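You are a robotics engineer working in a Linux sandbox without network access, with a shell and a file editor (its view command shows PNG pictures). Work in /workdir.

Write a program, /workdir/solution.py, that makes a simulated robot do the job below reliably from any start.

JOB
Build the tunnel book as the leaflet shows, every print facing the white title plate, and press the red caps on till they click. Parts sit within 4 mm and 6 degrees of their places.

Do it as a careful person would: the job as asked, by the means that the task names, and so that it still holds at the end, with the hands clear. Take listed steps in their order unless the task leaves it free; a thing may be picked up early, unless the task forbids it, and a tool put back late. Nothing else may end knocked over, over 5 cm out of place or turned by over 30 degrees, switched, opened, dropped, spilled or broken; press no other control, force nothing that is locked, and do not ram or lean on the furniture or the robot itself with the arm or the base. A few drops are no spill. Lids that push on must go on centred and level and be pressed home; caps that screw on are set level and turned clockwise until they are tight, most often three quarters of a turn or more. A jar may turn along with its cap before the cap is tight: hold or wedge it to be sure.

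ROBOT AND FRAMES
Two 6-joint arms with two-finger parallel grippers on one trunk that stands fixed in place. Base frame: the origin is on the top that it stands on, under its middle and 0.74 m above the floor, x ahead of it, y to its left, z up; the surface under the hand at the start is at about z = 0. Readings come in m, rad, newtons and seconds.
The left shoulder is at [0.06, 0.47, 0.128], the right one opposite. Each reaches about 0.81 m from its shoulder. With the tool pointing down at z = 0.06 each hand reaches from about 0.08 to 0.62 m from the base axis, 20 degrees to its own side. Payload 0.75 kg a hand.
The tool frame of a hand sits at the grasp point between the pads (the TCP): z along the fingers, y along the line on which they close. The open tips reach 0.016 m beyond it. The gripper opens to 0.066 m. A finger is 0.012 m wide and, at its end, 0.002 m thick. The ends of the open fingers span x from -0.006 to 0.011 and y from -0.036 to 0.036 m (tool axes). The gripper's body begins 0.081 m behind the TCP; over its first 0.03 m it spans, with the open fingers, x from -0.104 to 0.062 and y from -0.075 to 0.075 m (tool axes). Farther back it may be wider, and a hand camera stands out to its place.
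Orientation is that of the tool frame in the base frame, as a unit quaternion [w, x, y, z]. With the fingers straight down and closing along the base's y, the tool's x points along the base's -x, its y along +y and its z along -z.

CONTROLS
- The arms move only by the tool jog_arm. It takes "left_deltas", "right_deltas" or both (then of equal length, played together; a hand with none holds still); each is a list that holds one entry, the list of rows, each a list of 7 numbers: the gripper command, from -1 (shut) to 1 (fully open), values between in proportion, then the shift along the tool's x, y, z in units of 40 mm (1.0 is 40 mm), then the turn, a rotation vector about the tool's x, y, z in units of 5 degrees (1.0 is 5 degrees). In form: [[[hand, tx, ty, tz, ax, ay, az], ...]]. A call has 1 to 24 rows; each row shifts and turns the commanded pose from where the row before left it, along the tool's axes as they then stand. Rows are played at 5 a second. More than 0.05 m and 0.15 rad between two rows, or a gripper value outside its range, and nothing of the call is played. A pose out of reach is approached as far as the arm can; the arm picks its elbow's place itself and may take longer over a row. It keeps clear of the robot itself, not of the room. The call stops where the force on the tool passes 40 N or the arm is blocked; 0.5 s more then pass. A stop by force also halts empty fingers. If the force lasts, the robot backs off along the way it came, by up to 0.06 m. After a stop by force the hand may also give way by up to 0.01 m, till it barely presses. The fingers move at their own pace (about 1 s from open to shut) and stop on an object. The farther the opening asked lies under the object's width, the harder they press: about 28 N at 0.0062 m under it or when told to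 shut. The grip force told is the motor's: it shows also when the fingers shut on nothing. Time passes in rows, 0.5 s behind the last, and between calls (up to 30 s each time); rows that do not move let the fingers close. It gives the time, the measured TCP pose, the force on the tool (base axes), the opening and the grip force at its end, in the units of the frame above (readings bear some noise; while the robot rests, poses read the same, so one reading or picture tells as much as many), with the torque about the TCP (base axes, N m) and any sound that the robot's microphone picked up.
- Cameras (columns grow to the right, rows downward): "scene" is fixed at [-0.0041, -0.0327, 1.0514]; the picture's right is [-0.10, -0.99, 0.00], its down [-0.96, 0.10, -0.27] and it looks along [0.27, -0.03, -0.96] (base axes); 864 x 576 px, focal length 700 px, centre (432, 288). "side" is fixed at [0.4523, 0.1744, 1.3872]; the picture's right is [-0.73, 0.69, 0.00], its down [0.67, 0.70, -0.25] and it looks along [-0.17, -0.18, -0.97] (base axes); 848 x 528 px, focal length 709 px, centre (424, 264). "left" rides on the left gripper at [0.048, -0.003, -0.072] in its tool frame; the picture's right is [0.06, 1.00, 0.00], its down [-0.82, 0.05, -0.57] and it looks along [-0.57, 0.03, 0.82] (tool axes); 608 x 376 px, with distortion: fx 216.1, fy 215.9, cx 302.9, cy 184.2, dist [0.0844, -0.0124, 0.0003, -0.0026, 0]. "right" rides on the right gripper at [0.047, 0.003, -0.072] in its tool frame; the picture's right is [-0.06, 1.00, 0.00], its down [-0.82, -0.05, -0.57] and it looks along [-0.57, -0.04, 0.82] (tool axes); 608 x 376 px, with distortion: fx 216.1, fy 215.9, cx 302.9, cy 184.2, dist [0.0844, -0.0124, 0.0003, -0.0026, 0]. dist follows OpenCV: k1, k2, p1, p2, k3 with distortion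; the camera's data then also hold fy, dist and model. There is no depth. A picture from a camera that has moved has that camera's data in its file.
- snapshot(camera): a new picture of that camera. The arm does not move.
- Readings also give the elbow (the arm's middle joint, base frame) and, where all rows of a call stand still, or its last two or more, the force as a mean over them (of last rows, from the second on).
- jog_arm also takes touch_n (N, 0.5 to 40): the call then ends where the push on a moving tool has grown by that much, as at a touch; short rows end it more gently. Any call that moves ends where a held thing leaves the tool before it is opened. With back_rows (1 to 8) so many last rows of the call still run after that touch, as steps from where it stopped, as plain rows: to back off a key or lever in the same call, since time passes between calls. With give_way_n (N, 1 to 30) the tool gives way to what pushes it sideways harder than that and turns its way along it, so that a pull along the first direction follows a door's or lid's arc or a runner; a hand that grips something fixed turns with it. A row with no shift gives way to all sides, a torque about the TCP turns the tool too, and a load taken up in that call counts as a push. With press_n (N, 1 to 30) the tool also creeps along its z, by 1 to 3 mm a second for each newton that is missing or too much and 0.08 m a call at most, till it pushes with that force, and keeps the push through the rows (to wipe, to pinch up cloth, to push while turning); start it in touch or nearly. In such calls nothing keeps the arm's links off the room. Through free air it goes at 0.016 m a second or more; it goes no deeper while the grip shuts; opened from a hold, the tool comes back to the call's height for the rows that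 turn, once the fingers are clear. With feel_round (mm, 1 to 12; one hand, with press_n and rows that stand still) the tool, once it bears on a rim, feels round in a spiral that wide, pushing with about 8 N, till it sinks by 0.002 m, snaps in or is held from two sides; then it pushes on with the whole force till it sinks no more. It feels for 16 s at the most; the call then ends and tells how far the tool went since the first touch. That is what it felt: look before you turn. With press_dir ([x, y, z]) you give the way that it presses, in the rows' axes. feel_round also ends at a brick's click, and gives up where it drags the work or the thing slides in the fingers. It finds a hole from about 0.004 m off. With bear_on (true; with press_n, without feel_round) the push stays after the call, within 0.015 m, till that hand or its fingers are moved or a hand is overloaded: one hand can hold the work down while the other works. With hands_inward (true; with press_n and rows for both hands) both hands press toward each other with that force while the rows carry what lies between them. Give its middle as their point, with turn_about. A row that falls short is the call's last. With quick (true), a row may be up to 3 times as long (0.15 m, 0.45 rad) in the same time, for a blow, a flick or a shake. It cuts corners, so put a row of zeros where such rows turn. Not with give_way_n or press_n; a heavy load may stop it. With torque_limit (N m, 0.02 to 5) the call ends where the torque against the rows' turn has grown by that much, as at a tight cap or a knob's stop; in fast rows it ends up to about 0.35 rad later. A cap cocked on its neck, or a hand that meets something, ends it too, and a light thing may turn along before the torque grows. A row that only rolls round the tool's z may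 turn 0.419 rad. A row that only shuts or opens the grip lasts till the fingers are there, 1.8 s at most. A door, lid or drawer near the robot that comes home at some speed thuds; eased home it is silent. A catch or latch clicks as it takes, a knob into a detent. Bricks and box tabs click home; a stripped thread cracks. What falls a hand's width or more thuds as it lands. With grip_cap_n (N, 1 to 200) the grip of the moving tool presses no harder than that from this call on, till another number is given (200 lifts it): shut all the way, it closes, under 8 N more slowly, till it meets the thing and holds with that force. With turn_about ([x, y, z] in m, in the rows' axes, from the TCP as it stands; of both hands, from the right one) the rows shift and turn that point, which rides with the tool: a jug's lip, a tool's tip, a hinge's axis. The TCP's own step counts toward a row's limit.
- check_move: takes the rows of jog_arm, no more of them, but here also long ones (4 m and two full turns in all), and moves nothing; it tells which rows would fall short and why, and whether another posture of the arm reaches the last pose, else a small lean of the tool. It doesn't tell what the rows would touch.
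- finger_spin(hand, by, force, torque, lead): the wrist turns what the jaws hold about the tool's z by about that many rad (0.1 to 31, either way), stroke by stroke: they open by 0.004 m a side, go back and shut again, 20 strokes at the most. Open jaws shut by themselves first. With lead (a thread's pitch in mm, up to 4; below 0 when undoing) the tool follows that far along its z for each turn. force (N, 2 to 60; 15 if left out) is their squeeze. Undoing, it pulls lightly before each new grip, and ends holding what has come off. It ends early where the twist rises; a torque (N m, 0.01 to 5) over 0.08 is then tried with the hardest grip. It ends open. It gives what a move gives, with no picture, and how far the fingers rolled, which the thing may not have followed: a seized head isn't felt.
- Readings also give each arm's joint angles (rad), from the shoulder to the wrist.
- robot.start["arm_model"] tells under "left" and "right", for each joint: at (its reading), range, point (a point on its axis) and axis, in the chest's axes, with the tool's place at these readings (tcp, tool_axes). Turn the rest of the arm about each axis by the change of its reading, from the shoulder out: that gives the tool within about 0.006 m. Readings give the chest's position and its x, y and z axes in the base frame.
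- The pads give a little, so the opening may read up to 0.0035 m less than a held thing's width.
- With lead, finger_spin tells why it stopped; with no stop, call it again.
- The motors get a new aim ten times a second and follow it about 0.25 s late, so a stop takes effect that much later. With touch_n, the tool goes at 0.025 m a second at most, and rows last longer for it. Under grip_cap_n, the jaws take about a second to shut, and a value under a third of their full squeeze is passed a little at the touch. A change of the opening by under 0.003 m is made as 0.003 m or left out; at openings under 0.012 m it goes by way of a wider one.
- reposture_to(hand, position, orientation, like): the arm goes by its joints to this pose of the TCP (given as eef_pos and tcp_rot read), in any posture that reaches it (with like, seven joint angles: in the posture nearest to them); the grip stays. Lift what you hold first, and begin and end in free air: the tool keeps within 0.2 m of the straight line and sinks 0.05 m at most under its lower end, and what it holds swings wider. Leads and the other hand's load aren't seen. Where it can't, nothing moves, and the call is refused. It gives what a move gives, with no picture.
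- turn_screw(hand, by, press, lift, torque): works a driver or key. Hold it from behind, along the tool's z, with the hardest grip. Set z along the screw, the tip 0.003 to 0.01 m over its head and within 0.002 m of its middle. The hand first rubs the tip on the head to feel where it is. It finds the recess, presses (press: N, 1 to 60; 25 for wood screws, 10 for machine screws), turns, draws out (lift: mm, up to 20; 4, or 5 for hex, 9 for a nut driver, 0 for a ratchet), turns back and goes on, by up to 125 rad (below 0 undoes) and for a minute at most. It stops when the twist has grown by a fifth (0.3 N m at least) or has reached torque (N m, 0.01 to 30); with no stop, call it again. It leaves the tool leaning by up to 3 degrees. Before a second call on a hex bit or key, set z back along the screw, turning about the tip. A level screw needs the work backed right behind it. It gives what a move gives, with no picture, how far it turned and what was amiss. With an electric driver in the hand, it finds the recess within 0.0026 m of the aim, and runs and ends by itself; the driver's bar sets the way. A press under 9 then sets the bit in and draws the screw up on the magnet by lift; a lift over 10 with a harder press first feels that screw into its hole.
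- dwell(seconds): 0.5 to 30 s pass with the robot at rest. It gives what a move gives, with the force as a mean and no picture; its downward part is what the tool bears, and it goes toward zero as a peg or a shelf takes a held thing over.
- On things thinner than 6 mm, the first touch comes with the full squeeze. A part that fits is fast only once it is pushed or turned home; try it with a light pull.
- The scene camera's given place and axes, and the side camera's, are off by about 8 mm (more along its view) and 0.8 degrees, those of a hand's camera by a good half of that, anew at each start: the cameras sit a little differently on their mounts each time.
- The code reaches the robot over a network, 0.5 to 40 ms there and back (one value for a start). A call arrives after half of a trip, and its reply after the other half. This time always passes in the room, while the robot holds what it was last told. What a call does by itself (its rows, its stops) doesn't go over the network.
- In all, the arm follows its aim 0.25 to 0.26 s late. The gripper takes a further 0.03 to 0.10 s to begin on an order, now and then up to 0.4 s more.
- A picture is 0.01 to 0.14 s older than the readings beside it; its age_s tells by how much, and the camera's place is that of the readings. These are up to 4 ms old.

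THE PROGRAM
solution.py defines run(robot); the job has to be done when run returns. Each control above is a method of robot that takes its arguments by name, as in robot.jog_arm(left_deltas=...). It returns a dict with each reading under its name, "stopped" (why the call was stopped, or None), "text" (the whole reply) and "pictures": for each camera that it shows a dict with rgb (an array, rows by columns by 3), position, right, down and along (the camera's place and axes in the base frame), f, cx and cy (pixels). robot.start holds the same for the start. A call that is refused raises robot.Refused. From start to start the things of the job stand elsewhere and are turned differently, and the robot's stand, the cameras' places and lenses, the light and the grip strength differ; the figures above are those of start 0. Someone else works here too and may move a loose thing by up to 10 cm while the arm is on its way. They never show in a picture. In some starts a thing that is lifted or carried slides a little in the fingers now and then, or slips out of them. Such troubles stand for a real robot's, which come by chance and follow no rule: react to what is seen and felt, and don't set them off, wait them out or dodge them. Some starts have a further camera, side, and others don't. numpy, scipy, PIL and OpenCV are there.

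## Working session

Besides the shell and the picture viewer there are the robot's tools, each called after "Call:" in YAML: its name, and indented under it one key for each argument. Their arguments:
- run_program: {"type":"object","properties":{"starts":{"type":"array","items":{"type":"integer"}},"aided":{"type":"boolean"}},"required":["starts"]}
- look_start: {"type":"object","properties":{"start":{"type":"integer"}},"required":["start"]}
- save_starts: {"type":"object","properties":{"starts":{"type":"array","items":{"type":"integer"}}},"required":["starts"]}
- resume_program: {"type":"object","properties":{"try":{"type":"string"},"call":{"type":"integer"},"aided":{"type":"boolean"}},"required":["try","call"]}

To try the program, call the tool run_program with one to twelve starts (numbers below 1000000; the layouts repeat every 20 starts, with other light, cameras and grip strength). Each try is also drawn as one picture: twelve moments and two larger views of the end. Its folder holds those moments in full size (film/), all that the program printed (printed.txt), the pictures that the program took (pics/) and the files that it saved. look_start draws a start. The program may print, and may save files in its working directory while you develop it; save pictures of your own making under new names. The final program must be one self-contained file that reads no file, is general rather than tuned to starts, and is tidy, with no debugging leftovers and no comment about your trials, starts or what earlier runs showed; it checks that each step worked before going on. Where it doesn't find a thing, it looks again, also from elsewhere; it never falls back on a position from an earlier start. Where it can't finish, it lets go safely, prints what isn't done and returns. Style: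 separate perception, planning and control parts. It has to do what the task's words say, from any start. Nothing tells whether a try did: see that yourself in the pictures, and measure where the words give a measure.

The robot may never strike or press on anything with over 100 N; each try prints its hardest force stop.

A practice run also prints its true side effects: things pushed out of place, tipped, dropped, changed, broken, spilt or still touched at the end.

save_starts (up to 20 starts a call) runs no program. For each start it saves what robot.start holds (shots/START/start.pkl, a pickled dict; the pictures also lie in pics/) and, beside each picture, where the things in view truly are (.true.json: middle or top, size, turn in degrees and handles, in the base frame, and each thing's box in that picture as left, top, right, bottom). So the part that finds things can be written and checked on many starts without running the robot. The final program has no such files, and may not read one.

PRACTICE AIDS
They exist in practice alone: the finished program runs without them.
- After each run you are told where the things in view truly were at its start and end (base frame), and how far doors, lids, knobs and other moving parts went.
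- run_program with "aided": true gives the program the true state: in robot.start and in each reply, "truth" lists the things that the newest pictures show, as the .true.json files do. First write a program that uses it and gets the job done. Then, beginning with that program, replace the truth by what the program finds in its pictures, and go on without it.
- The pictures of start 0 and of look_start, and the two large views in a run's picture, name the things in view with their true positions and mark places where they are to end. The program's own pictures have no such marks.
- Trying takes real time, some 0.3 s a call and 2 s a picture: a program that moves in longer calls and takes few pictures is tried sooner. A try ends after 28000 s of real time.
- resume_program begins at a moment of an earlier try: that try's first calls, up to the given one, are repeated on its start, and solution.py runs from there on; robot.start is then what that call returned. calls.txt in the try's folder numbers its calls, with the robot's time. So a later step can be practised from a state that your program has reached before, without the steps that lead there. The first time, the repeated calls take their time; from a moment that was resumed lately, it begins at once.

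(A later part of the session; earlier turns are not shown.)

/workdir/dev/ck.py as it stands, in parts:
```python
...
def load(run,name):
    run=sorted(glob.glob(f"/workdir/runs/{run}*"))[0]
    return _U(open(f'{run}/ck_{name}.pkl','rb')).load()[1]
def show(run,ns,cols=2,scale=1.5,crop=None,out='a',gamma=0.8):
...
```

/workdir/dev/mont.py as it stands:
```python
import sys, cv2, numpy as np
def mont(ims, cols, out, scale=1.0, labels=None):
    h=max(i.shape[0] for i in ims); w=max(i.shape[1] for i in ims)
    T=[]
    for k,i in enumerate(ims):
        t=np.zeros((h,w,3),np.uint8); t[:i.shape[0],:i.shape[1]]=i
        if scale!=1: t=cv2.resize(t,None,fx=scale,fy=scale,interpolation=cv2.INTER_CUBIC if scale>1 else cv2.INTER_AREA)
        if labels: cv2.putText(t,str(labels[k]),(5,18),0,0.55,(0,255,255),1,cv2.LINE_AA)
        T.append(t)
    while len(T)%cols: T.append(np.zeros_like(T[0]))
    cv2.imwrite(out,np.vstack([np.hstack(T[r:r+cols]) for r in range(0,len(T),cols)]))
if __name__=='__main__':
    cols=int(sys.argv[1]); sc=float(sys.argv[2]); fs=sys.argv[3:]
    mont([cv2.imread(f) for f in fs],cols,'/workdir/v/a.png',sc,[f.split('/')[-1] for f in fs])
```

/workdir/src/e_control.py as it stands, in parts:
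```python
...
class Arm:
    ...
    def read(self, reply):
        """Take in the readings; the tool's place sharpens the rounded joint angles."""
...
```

```bash
cd /workdir && cat src/d_plan.py; cat dev/z_dev.py dev/ck.py dev/j.sh dev/build.sh dev/x6.py
```

```text
# ======================================================================================
# Planning: the hand's shape, what stands in its way, and paths between poses
# ======================================================================================

OPEN, TIP = 0.066, 0.016
HAND_BLOCKS = [((-0.030, -0.075, -0.105), (0.030, 0.075, -0.075)), ((-0.030, -0.030, -0.230), (0.030, 0.030, -0.105)),
               ((0.030, -0.014, -0.095), (0.062, 0.014, -0.062)), ((-0.108, -0.024, -0.137), (-0.030, 0.024, -0.096))]
FINGER_SECTIONS = [(TIP, 0.006, 0.002), (-0.05, 0.028, 0.020), (-0.075, 0.020, 0.025)]
LINK_RADIUS = 0.035
TABLE = ((-1.0, -1.0, -0.1), (1.0, 1.0, 0.0))
LEAFLET = moved(Pose((0.21, 0, 0), turn(0.5 * Y)), box_between((0, -0.22, 0), (0.15, 0.22, 0.33)))
TRUNK = [((-0.052, -0.052, 0), (0.052, 0.052, 0.05)), ((-0.05, -0.042, 0), (0.042, 0.042, 0.11)),
         ((-0.15, -0.03, 0), (0.03, 0.03, 1.1))]


def lattice(low, high, spacing):
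    """Points on the faces of a block."""
    axes = [np.linspace(a, b, int(np.ceil((b - a) / spacing)) + 1) for a, b in zip(low, high)]
    points = np.stack(np.meshgrid(*axes, indexing="ij"), -1).reshape(-1, 3)
    return points[((points == low) | (points == high)).any(1)]


def finger_points():
    """Points on the finger of the +y side, when shut."""
    depths, widths, thicknesses = np.array(FINGER_SECTIONS[::-1]).T
    return np.array([(x * np.interp(z, depths, widths), y * np.interp(z, depths, thicknesses), z)
                     for z in np.arange(TIP, depths[0], -0.006) for x in (-1, -0.5, 0, 0.5, 1) for y in (0, 1)])


FINGER, HAND = finger_points(), np.concatenate([lattice(*block, 0.013) for block in HAND_BLOCKS])


def fingers(opening):
    return [(FINGER + Y * opening / 2) * (1, side, 1) for side in (-1, 1)]


def hand_points(opening):
    return np.concatenate(fingers(opening) + [HAND])


def link_boxes(calibration, q):
    """The upper arm and the forearm."""
    joints = calibration.kit().inverse()(calibration.chain.frames(q)[1][[1, 2, 4]])
    boxes = []
    for a, b in zip(joints, joints[1:]):
        along = unit(b - a)
        across = unit(np.cross(Z, along))
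        half = np.array([np.linalg.norm(b - a) / 2, 0, 0]) + LINK_RADIUS
        boxes.append(Box(Pose((a + b) / 2, np.c_[along, across, np.cross(along, across)]), half))
    return boxes


def arm_boxes(calibration, q):
    blocks = HAND_BLOCKS + [((-0.028, -0.055, -0.075), (0.028, 0.055, TIP))]
    return link_boxes(calibration, q) + [moved(calibration.tool(q), box_between(*block)) for block in blocks]


def gap(points, boxes, limit=0.05):
    """The least distance from any of the points to any of the boxes, up to a limit."""
    least = limit
    for pose, half in boxes:
        beyond = np.abs((points - pose.p) @ pose.R) - half
        farthest = np.maximum(np.maximum(beyond[:, 0], beyond[:, 1]), beyond[:, 2])
        near = farthest < least
        if near.any():
            least = min(least, (np.linalg.norm(np.maximum(beyond[near], 0), axis=1) + np.minimum(farthest[near], 0)).min())
    return least


def joint_line(q0, q1, pace=0.08):
    count = int(np.abs((q1 - q0) / (1, 1, 1, 1.6, 1.6, 1.6)).max() / pace) + 1
    return [q0 + (q1 - q0) * k / count for k in range(1, count + 1)]


def tool_line(calibration, q, goal, pace=0.025):
    """Joint angles along a straight move of the tool, or None."""
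    start = calibration.tool(q)
    step = start.step_to(goal)
    count = int(max(np.linalg.norm(step[:3]), 0.25 * np.linalg.norm(step[3:])) / pace) + 1
    path = []
    for k in range(1, count + 1):
        before, q = q, calibration.solve(start.nudged(step * k / count), q)
        if q is None or np.abs(q - before).max() > 1:
            return None
        path.append(q)
    return path


class Part:
    """A piece of the kit, and where it was last seen."""

    def __init__(self, kind, pose, name=None):
        self.kind, self.pose, self.name = kind, pose, name or kind
        self.built = False

    def box(self):
        return moved(self.pose, box_between(*BLOCKS[self.kind]))

    def middle(self):
        return self.box().pose.p

    def points(self):
        return lattice(*BLOCKS[self.kind], 0.01)


class World:
    """What stands where, as boxes in the kit frame."""

    def __init__(self, arms):
        self.arms = arms
        self.parts = [Part("card", Pose((x, RACK_Y, FLOOR_Z))) for x in RACK_X]
        self.parts += [Part("pillar", Pose((x, HOLDER_Y, FLOOR_Z))) for x in HOLDER_X]

    def other(self, arm):
        return self.arms[arm is self.arms[0]]

    def of_kind(self, kind, built):
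        return [part for part in self.parts if part.kind == kind and part.built == built]

    def standing(self, arm, *without):
        """The fixtures, the trunk and the parts that no hand holds."""
        absent = without + tuple(arm.load for arm in self.arms)
        base_top = box_between((*BASE[0][:2], BASE_Z - 0.0002), BASE[1])
        return ([box_between(*block) for block in (FENCE, BASE, HOLDER, RACK)] + [base_top, LEAFLET]
                + [moved(arm.calibration.kit().inverse(), box_between(*block)) for block in TRUNK]
                + [part.box() for part in self.parts if part not in absent])

    def around(self, arm, *without):
        """All that may be in the way of an arm or its camera, but for board and table."""
        other = self.other(arm)
        return self.standing(arm, *without) + arm_boxes(other.calibration, other.q)

    def empty(self, kind, places):
        """Those slots (x) or holes (x, y) of the base in which no part stands."""
        taken = [part.pose.p for part in self.of_kind(kind, True)]
        return [place for place in places if all(np.abs(p[:np.size(place)] - place).max() > 0.01 for p in taken)]


FLOORS = [box_between(*block) for block in (TABLE, BOARD)]
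SUNK_FLOORS = [moved(Pose(-0.004 * Z), box) for box in FLOORS]
FINISHED_BOOK = box_between((-0.086, -0.084, 0), (0.086, 0.084, CAP_Z + CAP_HEIGHT))


class Room:
    """The free room of one arm with what it carries, among a set of obstacles."""

    LINK = lattice((-1, -1, -1), (1, 1, 1), 0.7)

    def __init__(self, calibration, points, obstacles):
        self.calibration, self.points, self.obstacles = calibration, points, obstacles + FLOORS

    def clearance(self, q):
        forearm = link_boxes(self.calibration, q)[1]
        return gap(np.r_[self.calibration.tool(q)(self.points), forearm.pose(self.LINK * forearm.half)], self.obstacles)

    def free(self, a, b, least):
        """Whether the straight way of the joints between two postures keeps its distance."""
        return all(self.clearance(q) >= least for q in joint_line(a, b, 0.035))

    def raised(self, q, lift):
        """A path up by so much, drawn in towards the shoulder if the arm's reach needs it."""
        tool = self.calibration.tool(q)
        inward = unit((self.calibration.kit().inverse()(self.calibration.chain.points[0]) - tool.p) * (1, 1, 0))
        for back in (0, 0.4, 0.8):
            path = tool_line(self.calibration, q, tool.shifted(lift * (Z + back * inward))) if lift else [q]
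            if path:
                return path
        return None

    def over_the_top(self, start, goal, least):
        """The lowest way up, across and down, as three legs; or None."""
        heights = [self.calibration.tool(q).p[2] for q in (start, goal)]
        for level in (0, 0.08, 0.13, 0.18, 0.215, 0.25, 0.29, 0.34):
            up, down = (self.raised(q, max(0, level - height)) for q, height in zip((start, goal), heights))
            if up and down and min(map(self.clearance, up + down)) >= 0.6 * least:
                if self.free(up[-1], down[-1], min(0.02, 0.9 * self.clearance(up[-1]), 0.9 * self.clearance(down[-1]))
                             if level else 0.02) and min(self.clearance(up[-1]), self.clearance(down[-1])) > 0.012:
                    return [up, joint_line(up[-1], down[-1]), down[-2::-1] + [goal]]
        return None

    def detour(self, start, goal, least):
        """A way by random postures, grown from both ends until they meet; or None."""
        chance = np.random.default_rng(0)
        trees = [[[start]], [[goal]]]
        for count in range(400):
            tree, far = trees[count % 2], trees[1 - count % 2]
            route = tree[chance.integers(len(tree))]
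            q = route[-1] + chance.normal(size=6) * chance.choice((0.05, 0.15, 0.3))
            if not (self.calibration.chain.allows(q) and self.clearance(q) > 1.5 * least and self.free(route[-1], q, least)):
                continue
            tree.append(route + [q])
            nearest = min(far, key=lambda other: np.abs(other[-1] - q).sum())
            if self.free(q, nearest[-1], least):
                stops = (tree[-1] + nearest[::-1])[::1 - 2 * (count % 2)]
                legs = []
                while len(stops) > 1:
                    k = max(k for k in range(1, len(stops)) if k == 1 or self.free(stops[0], stops[k], least))
                    legs.append(joint_line(stops[0], stops[k], 0.04))
                    stops = stops[k:]
                return legs
        return None

    def path(self, start, goal):
        """Joint angles from one posture to another that keep their distance, with a halt at each corner; or None."""
        least = min(0.012, self.clearance(start) - 0.001, self.clearance(goal) - 0.001)
        legs = self.over_the_top(start, goal, least) or self.detour(start, goal, least)
        return legs and [q for leg in legs for q in leg + leg[-1:] * (len(leg) > 1)]


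def ease(arm, tool, opening, obstacles, rise=0.04):
    """How comfortably an arm holds its tool at a pose and rises from it: 1 at best, 0 where it can't."""
    if tool.R[2, 2] > -0.68:
        return 0.0
    q = arm.calibration.solve(tool)
    top = q if q is None else arm.calibration.solve(tool.shifted(rise * Z), q)
    if top is None or abs(top[5] - q[5]) > 1:
        return 0.0
    tips = tool(np.concatenate(fingers(opening)))
    if gap(tips, FLOORS) < 0.0005:
        return 0.0
    tips = np.concatenate([tips + lift * rise * Z for lift in (0, 0.5, 1)])
    body = Room(arm.calibration, HAND, obstacles)
    return max(0.0, min(1.0, gap(tips, obstacles + SUNK_FLOORS) / 0.0055, min(body.clearance(q), body.clearance(top)) / 0.016,
                        (top[2] - 0.2) / 0.35, (3.1 - abs(q[5])) / 0.25))


def viewpoints(arm, target, distance, azimuths, obstacles):
    """Tool poses from which the camera looks down on a point, above the fingers in its picture; the best first."""
    found = []
    for farther, lean in [(farther, lean) for farther in (0, 0.04, 0.09) for lean in (10, 25, 40)]:
        for azimuth in azimuths:
            axes = leaning(azimuth, lean)
            sight = axes @ arm.calibration.mount.R @ unit((0, -0.47, 1))
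            tool = Pose(target - (distance + farther) * sight - axes @ arm.calibration.mount.p, axes)
            if not hidden(target - (distance + farther) * sight, np.array([target]), obstacles)[0]:
                if ease(arm, tool, OPEN, obstacles, 0) > 0.9 and gap(tool(hand_points(OPEN)), obstacles + FLOORS) > 0.012:
                    roll = abs(arm.calibration.solve(tool)[5] - arm.q[5])
                    found.append((25 * farther + lean / 15 + 0.2 * roll, tool))
        if len(found) > 3:
            break
    return [tool for _, tool in sorted(found, key=lambda entry: entry[0])]


# --------------------------------------------------------------------------------------
# Grasps, and transfers of the loose parts
# --------------------------------------------------------------------------------------

WIDTHS = {"card": 2 * CARD_HALF[0], "pillar": 2 * PILLAR_RADIUS, "rail": 2 * RAIL_HALF[1], "cap": 2 * CAP_RADIUS}
OPENINGS = {"card": 0.020, "pillar": 0.032, "rail": 0.044, "cap": 0.030}
SPINS = {"rail": [Pose(R=turn(Z * angle)) for angle in (0, np.pi)],
         "cap": [Pose(R=turn(Z * angle)) for angle in np.radians(np.arange(0, 360, 20))]}
Transfer = namedtuple("Transfer", "ease arm part grasp source place")


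def tip_grasp(lean, along=0.0, spare=0.002):
    """The tool's pose on a low part that it holds by its fingertips, which end just above the part's bottom."""
    axes = leaning(0, lean)
    height = spare + 0.004 * abs(axes[2, 2]) + 0.006 * abs(axes[2, 0]) if abs(lean) < 45 else 0.008
    return Pose((along, 0, height) - axes[:, 2] * (TIP - 0.004), axes)


FITTING_GRASPS = {"rail": [tip_grasp(lean) for lean in (0, 15, 30)], "cap": [tip_grasp(lean) for lean in (0, 15, 25, 35)]}
CARRYING_GRASPS = {"rail": [tip_grasp(lean, along, spare) for spare in (0.002, 0.004) for along in (0, 0.025, -0.025)
                            for lean in (0, 15, 30, -15)],
                   "cap": [tip_grasp(lean) for lean in (0, 20, 35, -20, 50, -50, 140, -140, 90, 70, 110, 180)]}


class Mover:
    """Works out how a loose part gets to its seat: at once, or by way of a place on the table in front of the board."""

    GOOD, FAIR = 0.85, 0.3

    def __init__(self, world, part):
        self.world, self.part, self.kind = world, part, part.kind
        self.known = {}

    def best(self, arm, grasp, poses, extra=()):
        """The easiest of some poses of the part for a grasp, with its ease."""
        key = (arm.side, id(grasp), len(extra), np.array([np.c_[pose.R, pose.p] for pose in poses]).tobytes())
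            obstacles = self.world.standing(arm, self.part) + list(extra)
            level = [pose for pose in poses if self.kind == "rail" or abs(pose.R[2, 1]) < 0.1]
            eases = [ease(arm, pose @ grasp, OPENINGS[self.kind], obstacles) for pose in level]
            rolls = [abs(arm.calibration.solve(pose @ grasp)[5]) if value else 0 for pose, value in zip(level, eases)]
            choice = np.argmax(np.subtract(eases, 0.01 * np.array(rolls))) if level else None
            self.known[key] = (eases[choice], level[choice]) if level else (0.0, None)

    def transfer(self, grasps, source, places, extra=()):
        """The first good transfer by either arm from a pose to one of the places, else the best that is fair."""
        fair = []
        for grasp in grasps:
            for arm in self.world.arms:
                taking, spun = self.best(arm, grasp, [source @ spin for spin in SPINS[self.kind]], extra)
                if taking >= self.FAIR:
                    giving, place = self.best(arm, grasp, places)
                    fair.append(Transfer(min(taking, giving), arm, self.part, grasp, spun, place))
                    if fair[-1].ease >= self.GOOD:
                        return fair[-1]
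        return max((transfer for transfer in fair if transfer.ease >= self.FAIR), key=lambda t: t.ease, default=None)

    def direct(self, source, seat, extra=()):
        if source.R[2, 2] < 0.995:
            return None
        return self.transfer(FITTING_GRASPS[self.kind], source, [seat @ spin for spin in SPINS[self.kind]], extra)

    def spots(self):
        """Free places for the part on the table in front of the board."""
        arm = self.world.arms[0]
        obstacles = self.world.standing(arm, self.part) + [box_between(*BOARD)]
        middle = arm.calibration.kit().inverse().p[1]
        if self.kind == "rail":
            spots = [Pose((x, middle + y, 0), turn(Z * np.pi / 2)) for y in (0.03, 0.06, 0, 0.09, -0.04, -0.08, -0.15)
                     for x in (-0.185, -0.2, -0.175)]
        else:
            spots = [Pose((x, middle + y, 0)) for y in (-0.13, -0.17, 0.15, 0.19, 0.11, -0.09, -0.05, 0.05, 0, -0.21)
                     for x in (-0.185, -0.225)]
        return [spot for spot in spots if gap(spot(self.part.points()), obstacles) > 0.017]

    def settings(self, rest):
        """Poses in which to let go of the part so that it comes to rest as given."""
        tilts = (0,) if self.kind == "rail" else np.radians((0, 10, -10))
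        return [(rest @ spin @ Pose(R=turn(Y * tilt))).shifted(Z * (0.0005 + 0.01 * abs(tilt)))
                for tilt in tilts for spin in SPINS[self.kind]]

    def relay(self, seat):
        """A transfer that brings the part nearer to a pose from which it can be fitted; or None."""
        grasps, source = CARRYING_GRASPS[self.kind], self.part.pose
        spots = [spot for spot in self.spots() if np.linalg.norm(spot.p - source.p) > 0.01 or source.R[2, 2] < 0.9]
        for least in (self.GOOD, self.FAIR):
            for spot in spots:
                there = self.transfer(grasps, source, self.settings(spot))
                onward = there and self.direct(spot, seat)
                if onward and onward.ease >= least:
                    return there
        if source.R[2, 2] > 0.9 or self.kind == "rail":
            return next(filter(None, (self.transfer(grasps, source, self.settings(spot)) for spot in spots)), None)
        for spot in spots:
            for azimuth in range(0, 360, 45):
                lying = cap_resting(spot.p, heading(azimuth))
                there = self.transfer(grasps, source, self.settings(lying))
                onward = there and self.transfer(grasps, lying, self.settings(spot))
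                if onward and onward.ease >= self.GOOD:
                    return there
        return None


# ---------------------------------------------------------------- development wrapper
import pickle, time, sys, traceback, io, os
class Recorder:
    def __init__(s, robot):
        s._r = robot; s.start = robot.start; s.Refused = robot.Refused; s.log = []; s.base = 0; s.time = 0.0
    def __getattr__(s, name):
        def call(**kw):
            try: out = getattr(s._r, name)(**kw)
            except s.Refused as e:
                s.log.append(dict(name=name, kw=kw, refused=str(e))); raise
            keep = dict(out); keep['pictures'] = {c: {k: v for k, v in p.items() if k != 'rgb'} for c, p in out.get('pictures', {}).items()}
            s.log.append(dict(name=name, kw=kw, out=keep)); s.time = out.get('time', s.time)
            for c, p in out.get('pictures', {}).items():
                os.makedirs('im', exist_ok=True); cv2.imwrite('im/%04d.png' % ncall(), np.asarray(p['rgb'])[..., ::-1])
            return out
        return call
    def save(s):
        pickle.dump(dict(start=s.start, log=s.log, base=s.base), open('log.pkl', 'wb'))
_LOG = []; _REC = [None]; _VIEWS = {}
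def ncall(): return _REC[0].base + len(_REC[0].log)
def dbg(*a):
    _LOG.append(f'[{ncall()} {_REC[0].time:.0f}s] ' + ' '.join(np.array2string(x, precision=1, suppress_small=True, max_line_width=250) if isinstance(x, np.ndarray) else f'{x:.2f}' if isinstance(x, float) else str(x) for x in a))
def keep(view, **more):
    _VIEWS[ncall()] = dict(p=view.pose.p, R=view.pose.R, focal=view.focal, centre=view.centre, lens=view.lens, **{k: (v.p, v.R) if isinstance(v, Pose) else v for k, v in more.items()})
class _P(pickle.Pickler):
    def persistent_id(s, o):
        if isinstance(o, Recorder): return 'robot'
        if isinstance(o, type) and globals().get(o.__name__) is o and o.__module__ == __name__: return 'class ' + o.__name__
class _U(pickle.Unpickler):
    def persistent_load(s, k): return _REC[0] if k == 'robot' else globals()[k[6:]]
def checkpoint(name, obj):
    dbg('CHECKPOINT', name, ncall())
    with open(f'ck_{name}.pkl', 'wb') as f: _P(f).dump((ncall(), obj))
def restore():
    with open(RESUME, 'rb') as f: _REC[0].base, obj = _U(f).load()
    return obj
_inner = run
def run(robot):
    r = Recorder(robot); _REC[0] = r
    try: _inner(r)
    except BaseException:
        dbg(traceback.format_exc()); print("EXC")
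    finally:
        r.save(); open('dbg.txt', 'w').write('\n'.join(_LOG) + '\n'); pickle.dump(_VIEWS, open('views.pkl', 'wb'))
exec(open('/workdir/dev/lib.py').read())
for _f in ('e_control','f_job'):
    exec(compile(open(f'/workdir/src/{_f}.py').read(), _f, 'exec'))
def dbg(*a): print(*a)
def keep(*a,**k): pass
class _U(pickle.Unpickler):
    def persistent_load(s,k): return None if k=='robot' else globals()[k[6:]]
def load(run,name):
    run=sorted(glob.glob(f"/workdir/runs/{run}*"))[0]
    return _U(open(f'{run}/ck_{name}.pkl','rb')).load()[1]
def show(run,ns,cols=2,scale=1.5,crop=None,out='a',gamma=0.8):
    ims=[]
    for n in ns:
        v=kept(run,n); c=Canvas(v,scale,crop,gamma)
        if 'part' in v.more:
            P=v.more['part']; c.dots(P(OUTLINES[v.more['kind']](P.inverse()(v.pose.p)).points),r=1 if scale>2 else 0)
        ims.append(c.im)
    mont(ims,cols,f'/workdir/v/{out}.png',1.0,ns)
#!/bin/bash
# usage: j.sh [STOP] [checkpoint]
cd /workdir; RESUME=$2 dev/build.sh src/a_head.py src/b_vision.py src/c_parts.py src/d_plan.py src/e_control.py src/f_job.py
echo "STOP = ${1:-None}" >> solution.py
#!/bin/bash
# usage: [RESUME=runs/x/ck_y.pkl] build.sh files...
cd /workdir; cat "$@" dev/z_dev.py > solution.py
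if [ -n "$RESUME" ]; then echo "RESUME = '/workdir/$RESUME'" >> solution.py; else echo "RESUME = None" >> solution.py; fi
python3 -c "import ast;ast.parse(open('solution.py').read())"

def run(robot):
    self = restore(); arm = self.right
    for k in (2, 3):
      t = np.cross(Z, unit((np.r_[HOLES[k], 0] - arm.shoulder) * (1, 1, 0))); t *= np.sign(t[0])
      for n, (ex, ey) in enumerate(((0, 0), (0, 1.5), (0, -1.5), (1.5, 0), (-1.5, 0), (1, 1), (-1, -1), (1, -1), (-1, 1))):
        e = np.array([ex, ey, 0]) * 1e-3
        def at(beyond, depth, tilt): return Pose(hole + e + t * (PILLAR_RADIUS + beyond * 1e-3) - Z * depth * 1e-3, turn(np.cross(Z, t) * np.radians(tilt))) @ Pose(-PILLAR_RADIUS * t)
        def rel(P): r = P(PILLAR_RADIUS * t) - hole; return np.array([r @ t - PILLAR_RADIUS, r @ np.cross(Z, t), -r[2]]) * 1e3
        def report(tag):
            held = arm.held; blind = arm.tool @ held; P = self.weigh(arm); arm.held = held
            dbg('>>', tag, rel(P), np.degrees(turn_vector(P.R))[:2], 'blind', rel(blind)); return P
        hole = np.r_[HOLES[k], BASE_Z]
        g = at(0, -12, 16).shifted(-0.018 * Y) @ arm.held.inverse()
        self.go(arm, g) if n == 0 else arm.slide(g, 0.012)
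        view = arm.look(); self.weigh(arm, [view]); seen = see_hole(view, HOLES[k], self.screens(arm))
        hole = hole if seen is None else seen
        dbg('>> TRIAL', k, ex, ey, arm.held.p * 1e3, hole * 1e3)
        arm.slide(at(-3, -4, 16) @ arm.held.inverse(), 0.01)
        arm.settle(at(-3, -2.5, 16) @ arm.held.inverse(), [arm.held.p], (0.001, 0.001, 0.002))
        arm.guide([at(-3, d, 16) for d in (0, 2, 3)])
        dbg('>>   landed', rel(arm.tool @ arm.held))
        if rel(arm.tool @ arm.held)[2] < 1: arm.guide([at(-3, d, 16) for d in (4, 5)]); dbg('>>   again', rel(arm.tool @ arm.held))
        arm.swing(arm.held.p, 0.014 * t)
        report('dragged')
        arm.guide([at(*w) for w in ((8, 5, 14), (8, 6, 11), (7, 7, 8), (6, 8, 5), (4, 10, 2.5), (2, 11, 0), (0, 12, 0))])
        P = report('upright')
        arm.guide([Pose((*P.p[:2], z), P.R) for z in np.linspace(P.p[2], 0.052, 4)[1:]])
```

```bash
cd /workdir && cat runs/021_start1/dbg.txt | cut -c1-200 | head -80; ls runs; cat runs/021_start1/calls.txt | tail -5
```

```text
[257 0s]   go right [ 88.9 -98.9 130.5] 12
[259 365s]   in hand 40 51 [-0.8 -1.3  0.7 -5.9  7.4  4.1] at [ 72.2 -86.9  59.2]
[259 365s]   hole 29 30 [ 0.6 -0.3  0. ]
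[259 365s] >> TRIAL 2 0 0 [-27.9  -1.   71.5] [ 72.6 -68.3  42. ]
[264 369s]     settled 4 [-0.4 -0.3 -0.9]
[265 370s] >>   landed [-2.2  1.3  0.6]
[266 371s] >>   again [-1.3  1.6  1.1]
[268 373s]   in hand 16 47 [ 0.6  0.4 -3.2 15.5 -9.6 -7.1] at [ 75.7 -69.4  38.3]
[268 373s] >> dragged [2.7 0.2 2.6] [10.7 12.9] blind [2.7 0.2 2.6]
[270 376s]   in hand 20 55 [  0.2  -3.   -0.8 -34.3   1.3   0.2] at [ 74.9 -68.5  41.2]
[270 376s] >> upright [-0.1  3.4  0.1] [ 1.2 -0.7] blind [-0.1  3.4  0.1]
[273 379s]   in hand 18 48 [ -0.9   1.5  -4.8  60.7  -2.6 -15.5] at [ 71.4 -83.1  50. ]
[273 379s]   hole 29 30 [ 0.4 -0.4  0. ]
[273 379s] >> TRIAL 2 0 1.50 [-27.9  -1.   71.5] [ 72.4 -68.4  42. ]
[275 382s]     settled 1 [0.3 0.1 0.6]
[276 383s] >>   landed [-4.3  0.   2. ]
[278 385s]   in hand 21 48 [  1.1   8.2   1.1  75.7  -8.  -20.7] at [ 76.3 -63.4  39.1]
[278 385s] >> dragged [ 3.9 -1.   6.1] [10.1 13.2] blind [ 3.9 -1.   6.1]
[280 388s]   in hand 21 43 [  1.   -3.4   2.6 -42.6  -3.2   0.2] at [ 73.8 -72.6  29.2]
[280 388s] >> upright [ 0.9 -0.4 15.5] [-0.3  0.4] blind [ 0.9 -0.4 15.5]
[283 391s]   in hand 39 46 [  3.1   4.1   0.6  52.4 -24.6 -21.3] at [ 74.5 -84.2  54.4]
[283 391s]   hole 30 30 [ 0.6 -0.3  0. ]
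[283 391s] >> TRIAL 2 0 -1.50 [-23.7   2.   72.4] [ 72.6 -68.3  42. ]
[285 394s]     settled 1 [ 0.1 -0.8  1.8]
[286 395s] >>   landed [-2.4  1.6 -0.5]
[287 396s] >>   again [-2.4  2.  -0.4]
[289 397s]   in hand 18 46 [ -2.8  -3.3  -3.1 -58.7  17.6  20.2] at [ 74.6 -77.2  35. ]
[289 397s] >> dragged [ 6.9 -1.6  5.9] [10.2 12.8] blind [ 6.9 -1.6  5.9]
[291 400s]   in hand 29 32 [-2.5 -0.3 -0.  48.  23.5  3.4] at [ 71.5 -69.9  28.1]
[291 400s] >> upright [ 0.1 -2.  14.3] [3.  1.2] blind [ 1.9 -0.2 14. ]
[294 403s]   in hand 24 62 [ -0.6  -0.9  -4.2 -82.3  -4.2  15.7] at [ 74.2 -88.3  47. ]
[294 403s]   hole 0 30 [3. 3. 0.]
[294 403s] >> TRIAL 2 1.50 0 [-23.7   2.   72.4] [ 72. -68.  42.]
[296 406s]     settled 1 [ 0.5  0.2 -0.1]
[297 408s] >>   landed [-2.1  0.1  2.6]
[299 409s]   in hand 26 61 [  -0.4   -3.3    1.6 -106.8    8.1   26.6] at [ 79.4 -77.5  42.7]
[299 409s] >> dragged [ 9.7 -0.2  2.8] [10.2 12.6] blind [ 9.7 -0.2  2.8]
[300 412s] Traceback (most recent call last):
  File "solution.py", line 1915, in run
    try: _inner(r)
         ~~~~~~^^^
  File "solution.py", line 1872, in run
    P = report('upright')
  File "solution.py", line 1856, in report
    held = arm.held; blind = arm.tool @ held; P = self.weigh(arm); arm.held = held
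                                                  ~~~~~~~~~~^^^^^
  File "solution.py", line 1615, in weigh
    raise Trouble(f"a {arm.load.kind} slipped out")
<run_path>.Trouble: a pillar slipped out

002_start4
003_start0
004_start0
004_start15
004_start4
005_start4
006_start4
007_start4
008_start4
009_start4
010_start1
011_start1
012_start1
013_start1
014_start1
015_start0
015_start12
015_start14
015_start15
015_start17
015_start18
015_start2
015_start3
015_start7
015_start9
016_start1
017_start1
018_start1
019_start1
020_start1
021_start1
296 406.1 s jog_arm
297 407.5 s jog_arm
298 408.8 s jog_arm
299 408.8 s snapshot
300 411.6 s jog_arm
```

```bash
cd /workdir && cat runs/020_start1/dbg.txt | grep '>>' | cut -c1-200 | head -70; cat dev/x5.py
```

```text
[259 366s] >> TRIAL 3 0 0 [-26.    0.3  71.9]
[264 371s] >> dragged [-1.2 -1.9 38.2] [-1.5 -9.4] blind [-1.9  0.2 37.8]
[266 373s] >> upright [-1.4 -2.  32.7] [-1.9 -0.6] blind [-1.8  0.3 31.1]
[269 376s] >> TRIAL 3 0 1.50 [-24.    0.4  72.5]
[273 381s] >> dragged [-0.7 -1.4 37.1] [-1.8 -9.2] blind [-1.1  0.9 36.8]
[275 382s] >> upright [-0.4 -1.3 32.2] [-2.1 -0.6] blind [-0.5  1.2 32.1]
[278 385s] >> TRIAL 3 0 -1.50 [-22.    0.7  72.6]
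[282 390s] >> dragged [-0.8 -1.8 38.5] [-0.1 -8.8] blind [-0.9 -1.1 39. ]
[284 392s] >> upright [-0.1 -1.5 32.7] [-0.  -0.9] blind [-0.7 -1.3 32.9]
[287 394s] >> TRIAL 3 1.50 0 [-21.7   0.2  73.2]
[293 401s] >> dragged [ 1.4 -1.3 41.3] [-1.9 -9.5] blind [ 0.7  2.3 40.9]
[295 402s] >> upright [ 1.6 -1.  42.2] [-5.  -0.4] blind [ 2.3  6.9 41.5]
[298 405s] >> TRIAL 3 -1.50 0 [-27.6   0.3  70.6]
[302 410s] >> dragged [-2.3 -2.5 42.8] [-1.2 -9.5] blind [-2.4 -1.  37.1]
[304 413s] >> upright [-2.  -2.3 38.8] [-1.2 -0.7] blind [-2.3 -0.8 32.9]
[307 416s] >> TRIAL 3 1 1 [-25.6   1.9  71.4]
[311 421s] >> dragged [-0.2 -0.4 41.7] [-0.9 -8.9] blind [-0.6  0.4 39.2]
[313 422s] >> upright [-0.7  0.4 33.2] [-0.1 -0. ] blind [-0.7  0.4 33.2]
[316 426s] >> TRIAL 3 -1 -1 [-24.7   2.4  71.3]
[319 430s] >> dragged [-0.8 -1.7 38.9] [ 0.3 -8.8] blind [-0.8 -1.7 38.9]
[321 432s] >> upright [-2.  -2.4 35.9] [-1.   0.3] blind [-0.3 -1.4 32.9]
[324 439s] >> TRIAL 2 0 0 [-22.4   1.7  72.7]
[329 445s] >> dragged [ 6.3  0.3 44. ] [-0.7  9.1] blind [ 8.1  1.8 43.2]
[331 446s] >> upright [ 5.8  0.5 42.9] [ 0.3 -0.3] blind [ 6.6  1.4 42.5]
[334 449s] >> TRIAL 2 0 1.50 [-23.1   0.9  72. ]
[340 456s] >> dragged [ 7.9  4.8 43.6] [0.8 7.7] blind [ 7.4  4.6 43.6]
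[342 457s] >> upright [ 4.2  0.7 42.7] [-0.6  0.1] blind [ 6.1  3.9 42.8]
[345 460s] >> TRIAL 2 0 -1.50 [-23.6   0.8  71.6]
[349 465s] >> dragged [ 4.  -1.4 43.6] [-1.  9.] blind [ 6.2  1.5 43.6]
[351 467s] >> upright [ 4.1 -0.8 42.7] [-0.3 -0.6] blind [ 4.8  1.  42.6]
[354 470s] >> TRIAL 2 1.50 0 [-24.1   0.9  71.1]
[358 475s] >> dragged [ 7.6  4.6 42.5] [1.  8.2] blind [ 7.5  4.2 43.6]
[360 477s] >> upright [ 4.2  0.3 42.7] [-0.4  0.1] blind [ 5.6  2.8 42.7]
[363 480s] >> TRIAL 2 -1.50 0 [-24.5   0.9  70.7]
[367 485s] >> dragged [ 0.4 -1.2 40.9] [-0.7  9.5] blind [ 2.5  0.9 40.1]
[369 487s] >> upright [ 0.6 -0.3 33.4] [-0.4  0.7] blind [ 1.4 -0.4 31.5]
[372 490s] >> TRIAL 2 1 1 [-24.4   0.2  70.4]
[377 496s] >> dragged [ 5.  -0.  43.4] [-0.1  8.6] blind [ 6.3  1.7 43.8]
[379 498s] >> upright [ 8.2  4.  43. ] [ 1.6 -1.7] blind [ 6.5  2.4 43. ]
[382 500s] >> TRIAL 2 -1 -1 [-25.3  -0.2  70.9]
[389 507s] >> dragged [ 2.5  4.8 38.6] [2.4 7.5] blind [ 2.1  2.3 40.2]
[391 510s] >> upright [ 0.6 -4.  31.7] [-2.1 -0.1] blind [ 0.4 -0.9 29.3]

def true_things(robot, *replies):
    T = {}
    for r in replies:
        for t in r['truth']: T[t['name'], tuple(np.round(t['centre'], 3))] = t
    return list(T.values())

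def run(robot):
    L, R = Arm(robot, 'left'), Arm(robot, 'right')
    for a, sg in ((L, 1), (R, -1)):
        a.synchronise()
        a.slide(Pose((0.30, 0.50 * sg, 0.25), leaning(180, 0)))
    reply = robot.snapshot(camera='scene')
    T = true_things(robot, reply)
    pic = reply['pictures']['scene']
    v = View(pic, Pose(pic['position'], nearest_rotation(np.array([pic['right'], pic['down'], pic['along']]).T)))
    v.pose = search_kit(v).inverse() @ v.pose
    fit = fit_camera(v, fixture_outline, kit_boxes(), trust(0.015, 0.02), (6, 4, 3, 2, 1.5))
    dbg('scene', fit.agreeing, fit.tried); keep(v)
    calibrate(L); goto(L, (-0.03, 0.4, 0.22), -90, 20)
    calibrate(R); goto(R, (-0.03, -0.3, 0.22), 90, 20)
    checkpoint('cal', (L, R))
    o = np.array([t['centre'] for t in T if t['name'] == 'pillar']).mean(0) * (1, 1, 0) + (-0.01, 0.15, 0)
    W = World(L, R)
    def shot(a, **kw): v = a.look(); keep(v, tool=a.tool, **kw); return v
    W.go(L, Pose((0.0, 0.28, 0.2), leaning(-90, 35))); shot(L)
    W.go(L, Pose((-0.12, 0.23, 0.19), leaning(180, 0))); shot(L)
    W.go(L, Pose((0.14, 0.23, 0.2), leaning(0, 0))); shot(L)
    for p in ((-0.03, -0.42, 0.25), (-0.03, -0.15, 0.25)):
        W.go(R, Pose(p, leaning(90, 35))); shot(R)
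    for t in T:
        c = np.array(t['centre']) - o
        if 'rail' in t['name']:
            for az in (t['yaw'] + 0, t['yaw'] + 180):
                if np.sin(np.radians(az)) < 0: continue
                try: W.go(R, Pose(c * (1, 1, 0) + Z * 0.11 - 0.02 * np.array([np.cos(np.radians(az)), np.sin(np.radians(az)), 0]), leaning(az, 25))); shot(R, thing=t, origin=o)
                except AssertionError as e: dbg(e)
        if 'cap' in t['name']:
            for lean in (35, 0):
                for az in (90, 120, 30, 150, 0, 180, -90):
                    try: W.go(R, Pose(c + Z * 0.05, leaning(az, lean))); shot(R, thing=t, origin=o); break
                    except AssertionError as e: dbg(e)
```

View /workdir/start0/pics/000_scene.png

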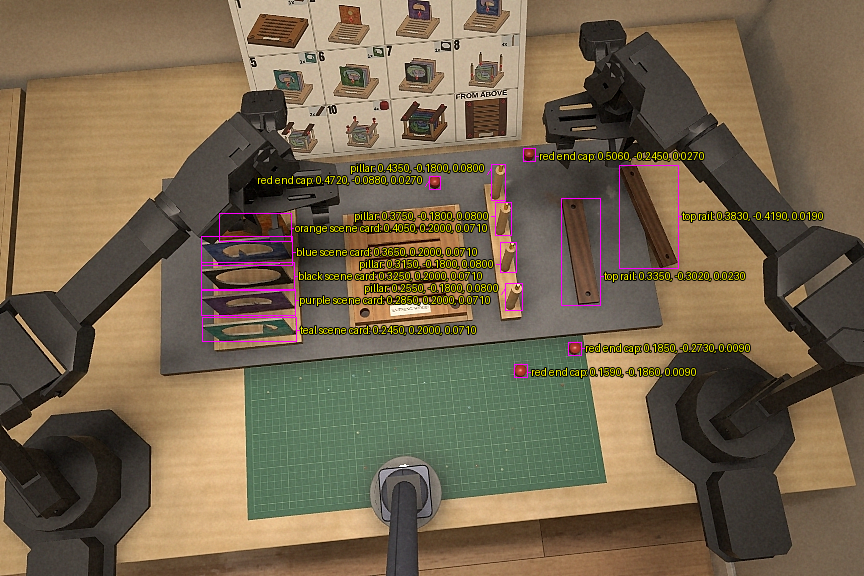

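```bash
cd /workdir && cat dev/lib.py && python3 -c "
import pickle,numpy as np
L=pickle.load(open('runs/021_start1/log.pkl','rb'))
print(L['base'],len(L['log']))
for i,e in enumerate(L['log']):
    o=e.get('out',{})
    if e['name']=='snapshot' and 'truth' in o:
        print(L['base']+i+1,[t for t in o['truth'] if t['name']=='pillar' and t['centre'][2]>0.085])
"; python3 -c "
exec(open('/workdir/dev/ck.py').read())
show('021',[259,268,270,273,278,280],3,2.2,(190,130,420,376))
"
```

```text
import pickle, json, sys, os, glob, time
sys.path.insert(0,'/workdir/dev')
from mont import mont
for _f in ('a_head','b_vision','c_parts','d_plan'):
    exec(compile(open(f'/workdir/src/{_f}.py').read(), _f, 'exec'))
np.set_printoptions(precision=2, suppress=True, linewidth=200)
def load_pic(path):
    d=json.load(open(path.replace('.png','.json'))); d['rgb']=cv2.imread(path)[...,::-1].copy(); return d
def pic_pose(d):
    return Pose(d['position'], nearest_rotation(np.array([d['right'],d['down'],d['along']]).T))
class Canvas:
    def __init__(s, view, scale=2, crop=None, gamma=1.0):
        s.v=view; s.k=scale; h,w=view.rgb.shape[:2]; s.c=crop or (0,0,w,h)
        x0,y0,x1,y1=s.c
        im=view.rgb[y0:y1,x0:x1,::-1]
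        if gamma!=1: im=(255*(im/255.)**gamma).astype(np.uint8)
        s.im=cv2.resize(im,None,fx=scale,fy=scale,interpolation=cv2.INTER_CUBIC)
    def px(s,p): return (np.asarray(p)-s.c[:2]+0.5)*s.k-0.5
    def dots(s,P,col=(0,255,0),r=1,pix=False):
        for u in s.px(P if pix else s.v.project(P)): 
            if np.abs(u).max()<1e4: cv2.circle(s.im,tuple(int(round(x)) for x in u),r,col,-1)
    def seg(s,a,b,col=(0,255,0)):
        P=s.px(s.v.project(np.linspace(a,b,8)))
        cv2.polylines(s.im,[np.clip(P,-5000,5000).round().astype(np.int32)],False,col,1,cv2.LINE_AA)
    def corners(s,C,col=(0,255,0)):
        for i in range(8):
            for b in (1,2,4):
                if not i&b: s.seg(C[i],C[i|b],col)
    def box(s,pose,low,high,col=(0,255,0)):
        s.corners(pose(np.array([(x,y,z) for x in (low[0],high[0]) for y in (low[1],high[1]) for z in (low[2],high[2])])),col)
    def save(s,n='a'): cv2.imwrite(f'/workdir/v/{n}.png',s.im)
_V={}
def kept(run,n):
    run=sorted(glob.glob(f"/workdir/runs/{run}*"))[0]
    if run not in _V: _V[run]=pickle.load(open(run+'/views.pkl','rb'))
    d=_V[run][n]
    v=View(dict(rgb=cv2.imread(run+'/im/%04d.png'%n)[...,::-1].copy(),f=d['focal'][0],fy=d['focal'][1],cx=d['centre'][0],cy=d['centre'][1],dist=d['lens']),Pose(d['p'],d['R']))
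    v.more={k:(Pose(*x) if isinstance(x,tuple) and len(x)==2 and np.shape(x[1])==(3,3) else x) for k,x in d.items()}
    return v
def ring(c,r,n=40,R=np.eye(3)):
    a=np.arange(n)*2*np.pi/n; return np.asarray(c)+np.c_[np.cos(a),np.sin(a),0*a]*r@R.T
257 43
259 [{'name': 'pillar', 'centre': [0.42, -0.076, 0.118], 'size': [0.014, 0.014, 0.123], 'yaw': 89.0, 'tilt': 16, 'foot_top_z': [0.056, 0.179]}]
268 [{'name': 'pillar', 'centre': [0.423, -0.06, 0.1], 'size': [0.014, 0.014, 0.123], 'yaw': 85.0, 'tilt': 21, 'foot_top_z': [0.039, 0.161]}]
270 [{'name': 'pillar', 'centre': [0.409, -0.046, 0.104], 'size': [0.014, 0.014, 0.123], 'yaw': 86.0, 'tilt': 2, 'foot_top_z': [0.042, 0.165]}]
273 [{'name': 'pillar', 'centre': [0.42, -0.075, 0.114], 'size': [0.014, 0.014, 0.123], 'yaw': 84.0, 'tilt': 18, 'foot_top_z': [0.052, 0.175]}]
278 [{'name': 'pillar', 'centre': [0.424, -0.062, 0.097], 'size': [0.014, 0.014, 0.123], 'yaw': 82.0, 'tilt': 21, 'foot_top_z': [0.036, 0.158]}]
280 [{'name': 'pillar', 'centre': [0.408, -0.049, 0.088], 'size': [0.014, 0.014, 0.123], 'yaw': 87.0, 'tilt': 2, 'foot_top_z': [0.026, 0.149]}]
283 [{'name': 'pillar', 'centre': [0.42, -0.079, 0.112], 'size': [0.014, 0.014, 0.123], 'yaw': 87.0, 'tilt': 17, 'foot_top_z': [0.05, 0.174]}]
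289 [{'name': 'pillar', 'centre': [0.424, -0.065, 0.096], 'size': [0.014, 0.014, 0.123], 'yaw': 85.0, 'tilt': 23, 'foot_top_z': [0.036, 0.157]}]
291 [{'name': 'pillar', 'centre': [0.408, -0.052, 0.089], 'size': [0.014, 0.014, 0.123], 'yaw': 84.0, 'tilt': 4, 'foot_top_z': [0.027, 0.151]}]
294 [{'name': 'pillar', 'centre': [0.423, -0.083, 0.108], 'size': [0.014, 0.014, 0.123], 'yaw': 79.0, 'tilt': 8, 'foot_top_z': [0.046, 0.17]}]
299 [{'name': 'pillar', 'centre': [0.428, -0.071, 0.098], 'size': [0.014, 0.014, 0.123], 'yaw': 73.0, 'tilt': 9, 'foot_top_z': [0.036, 0.16]}]
```

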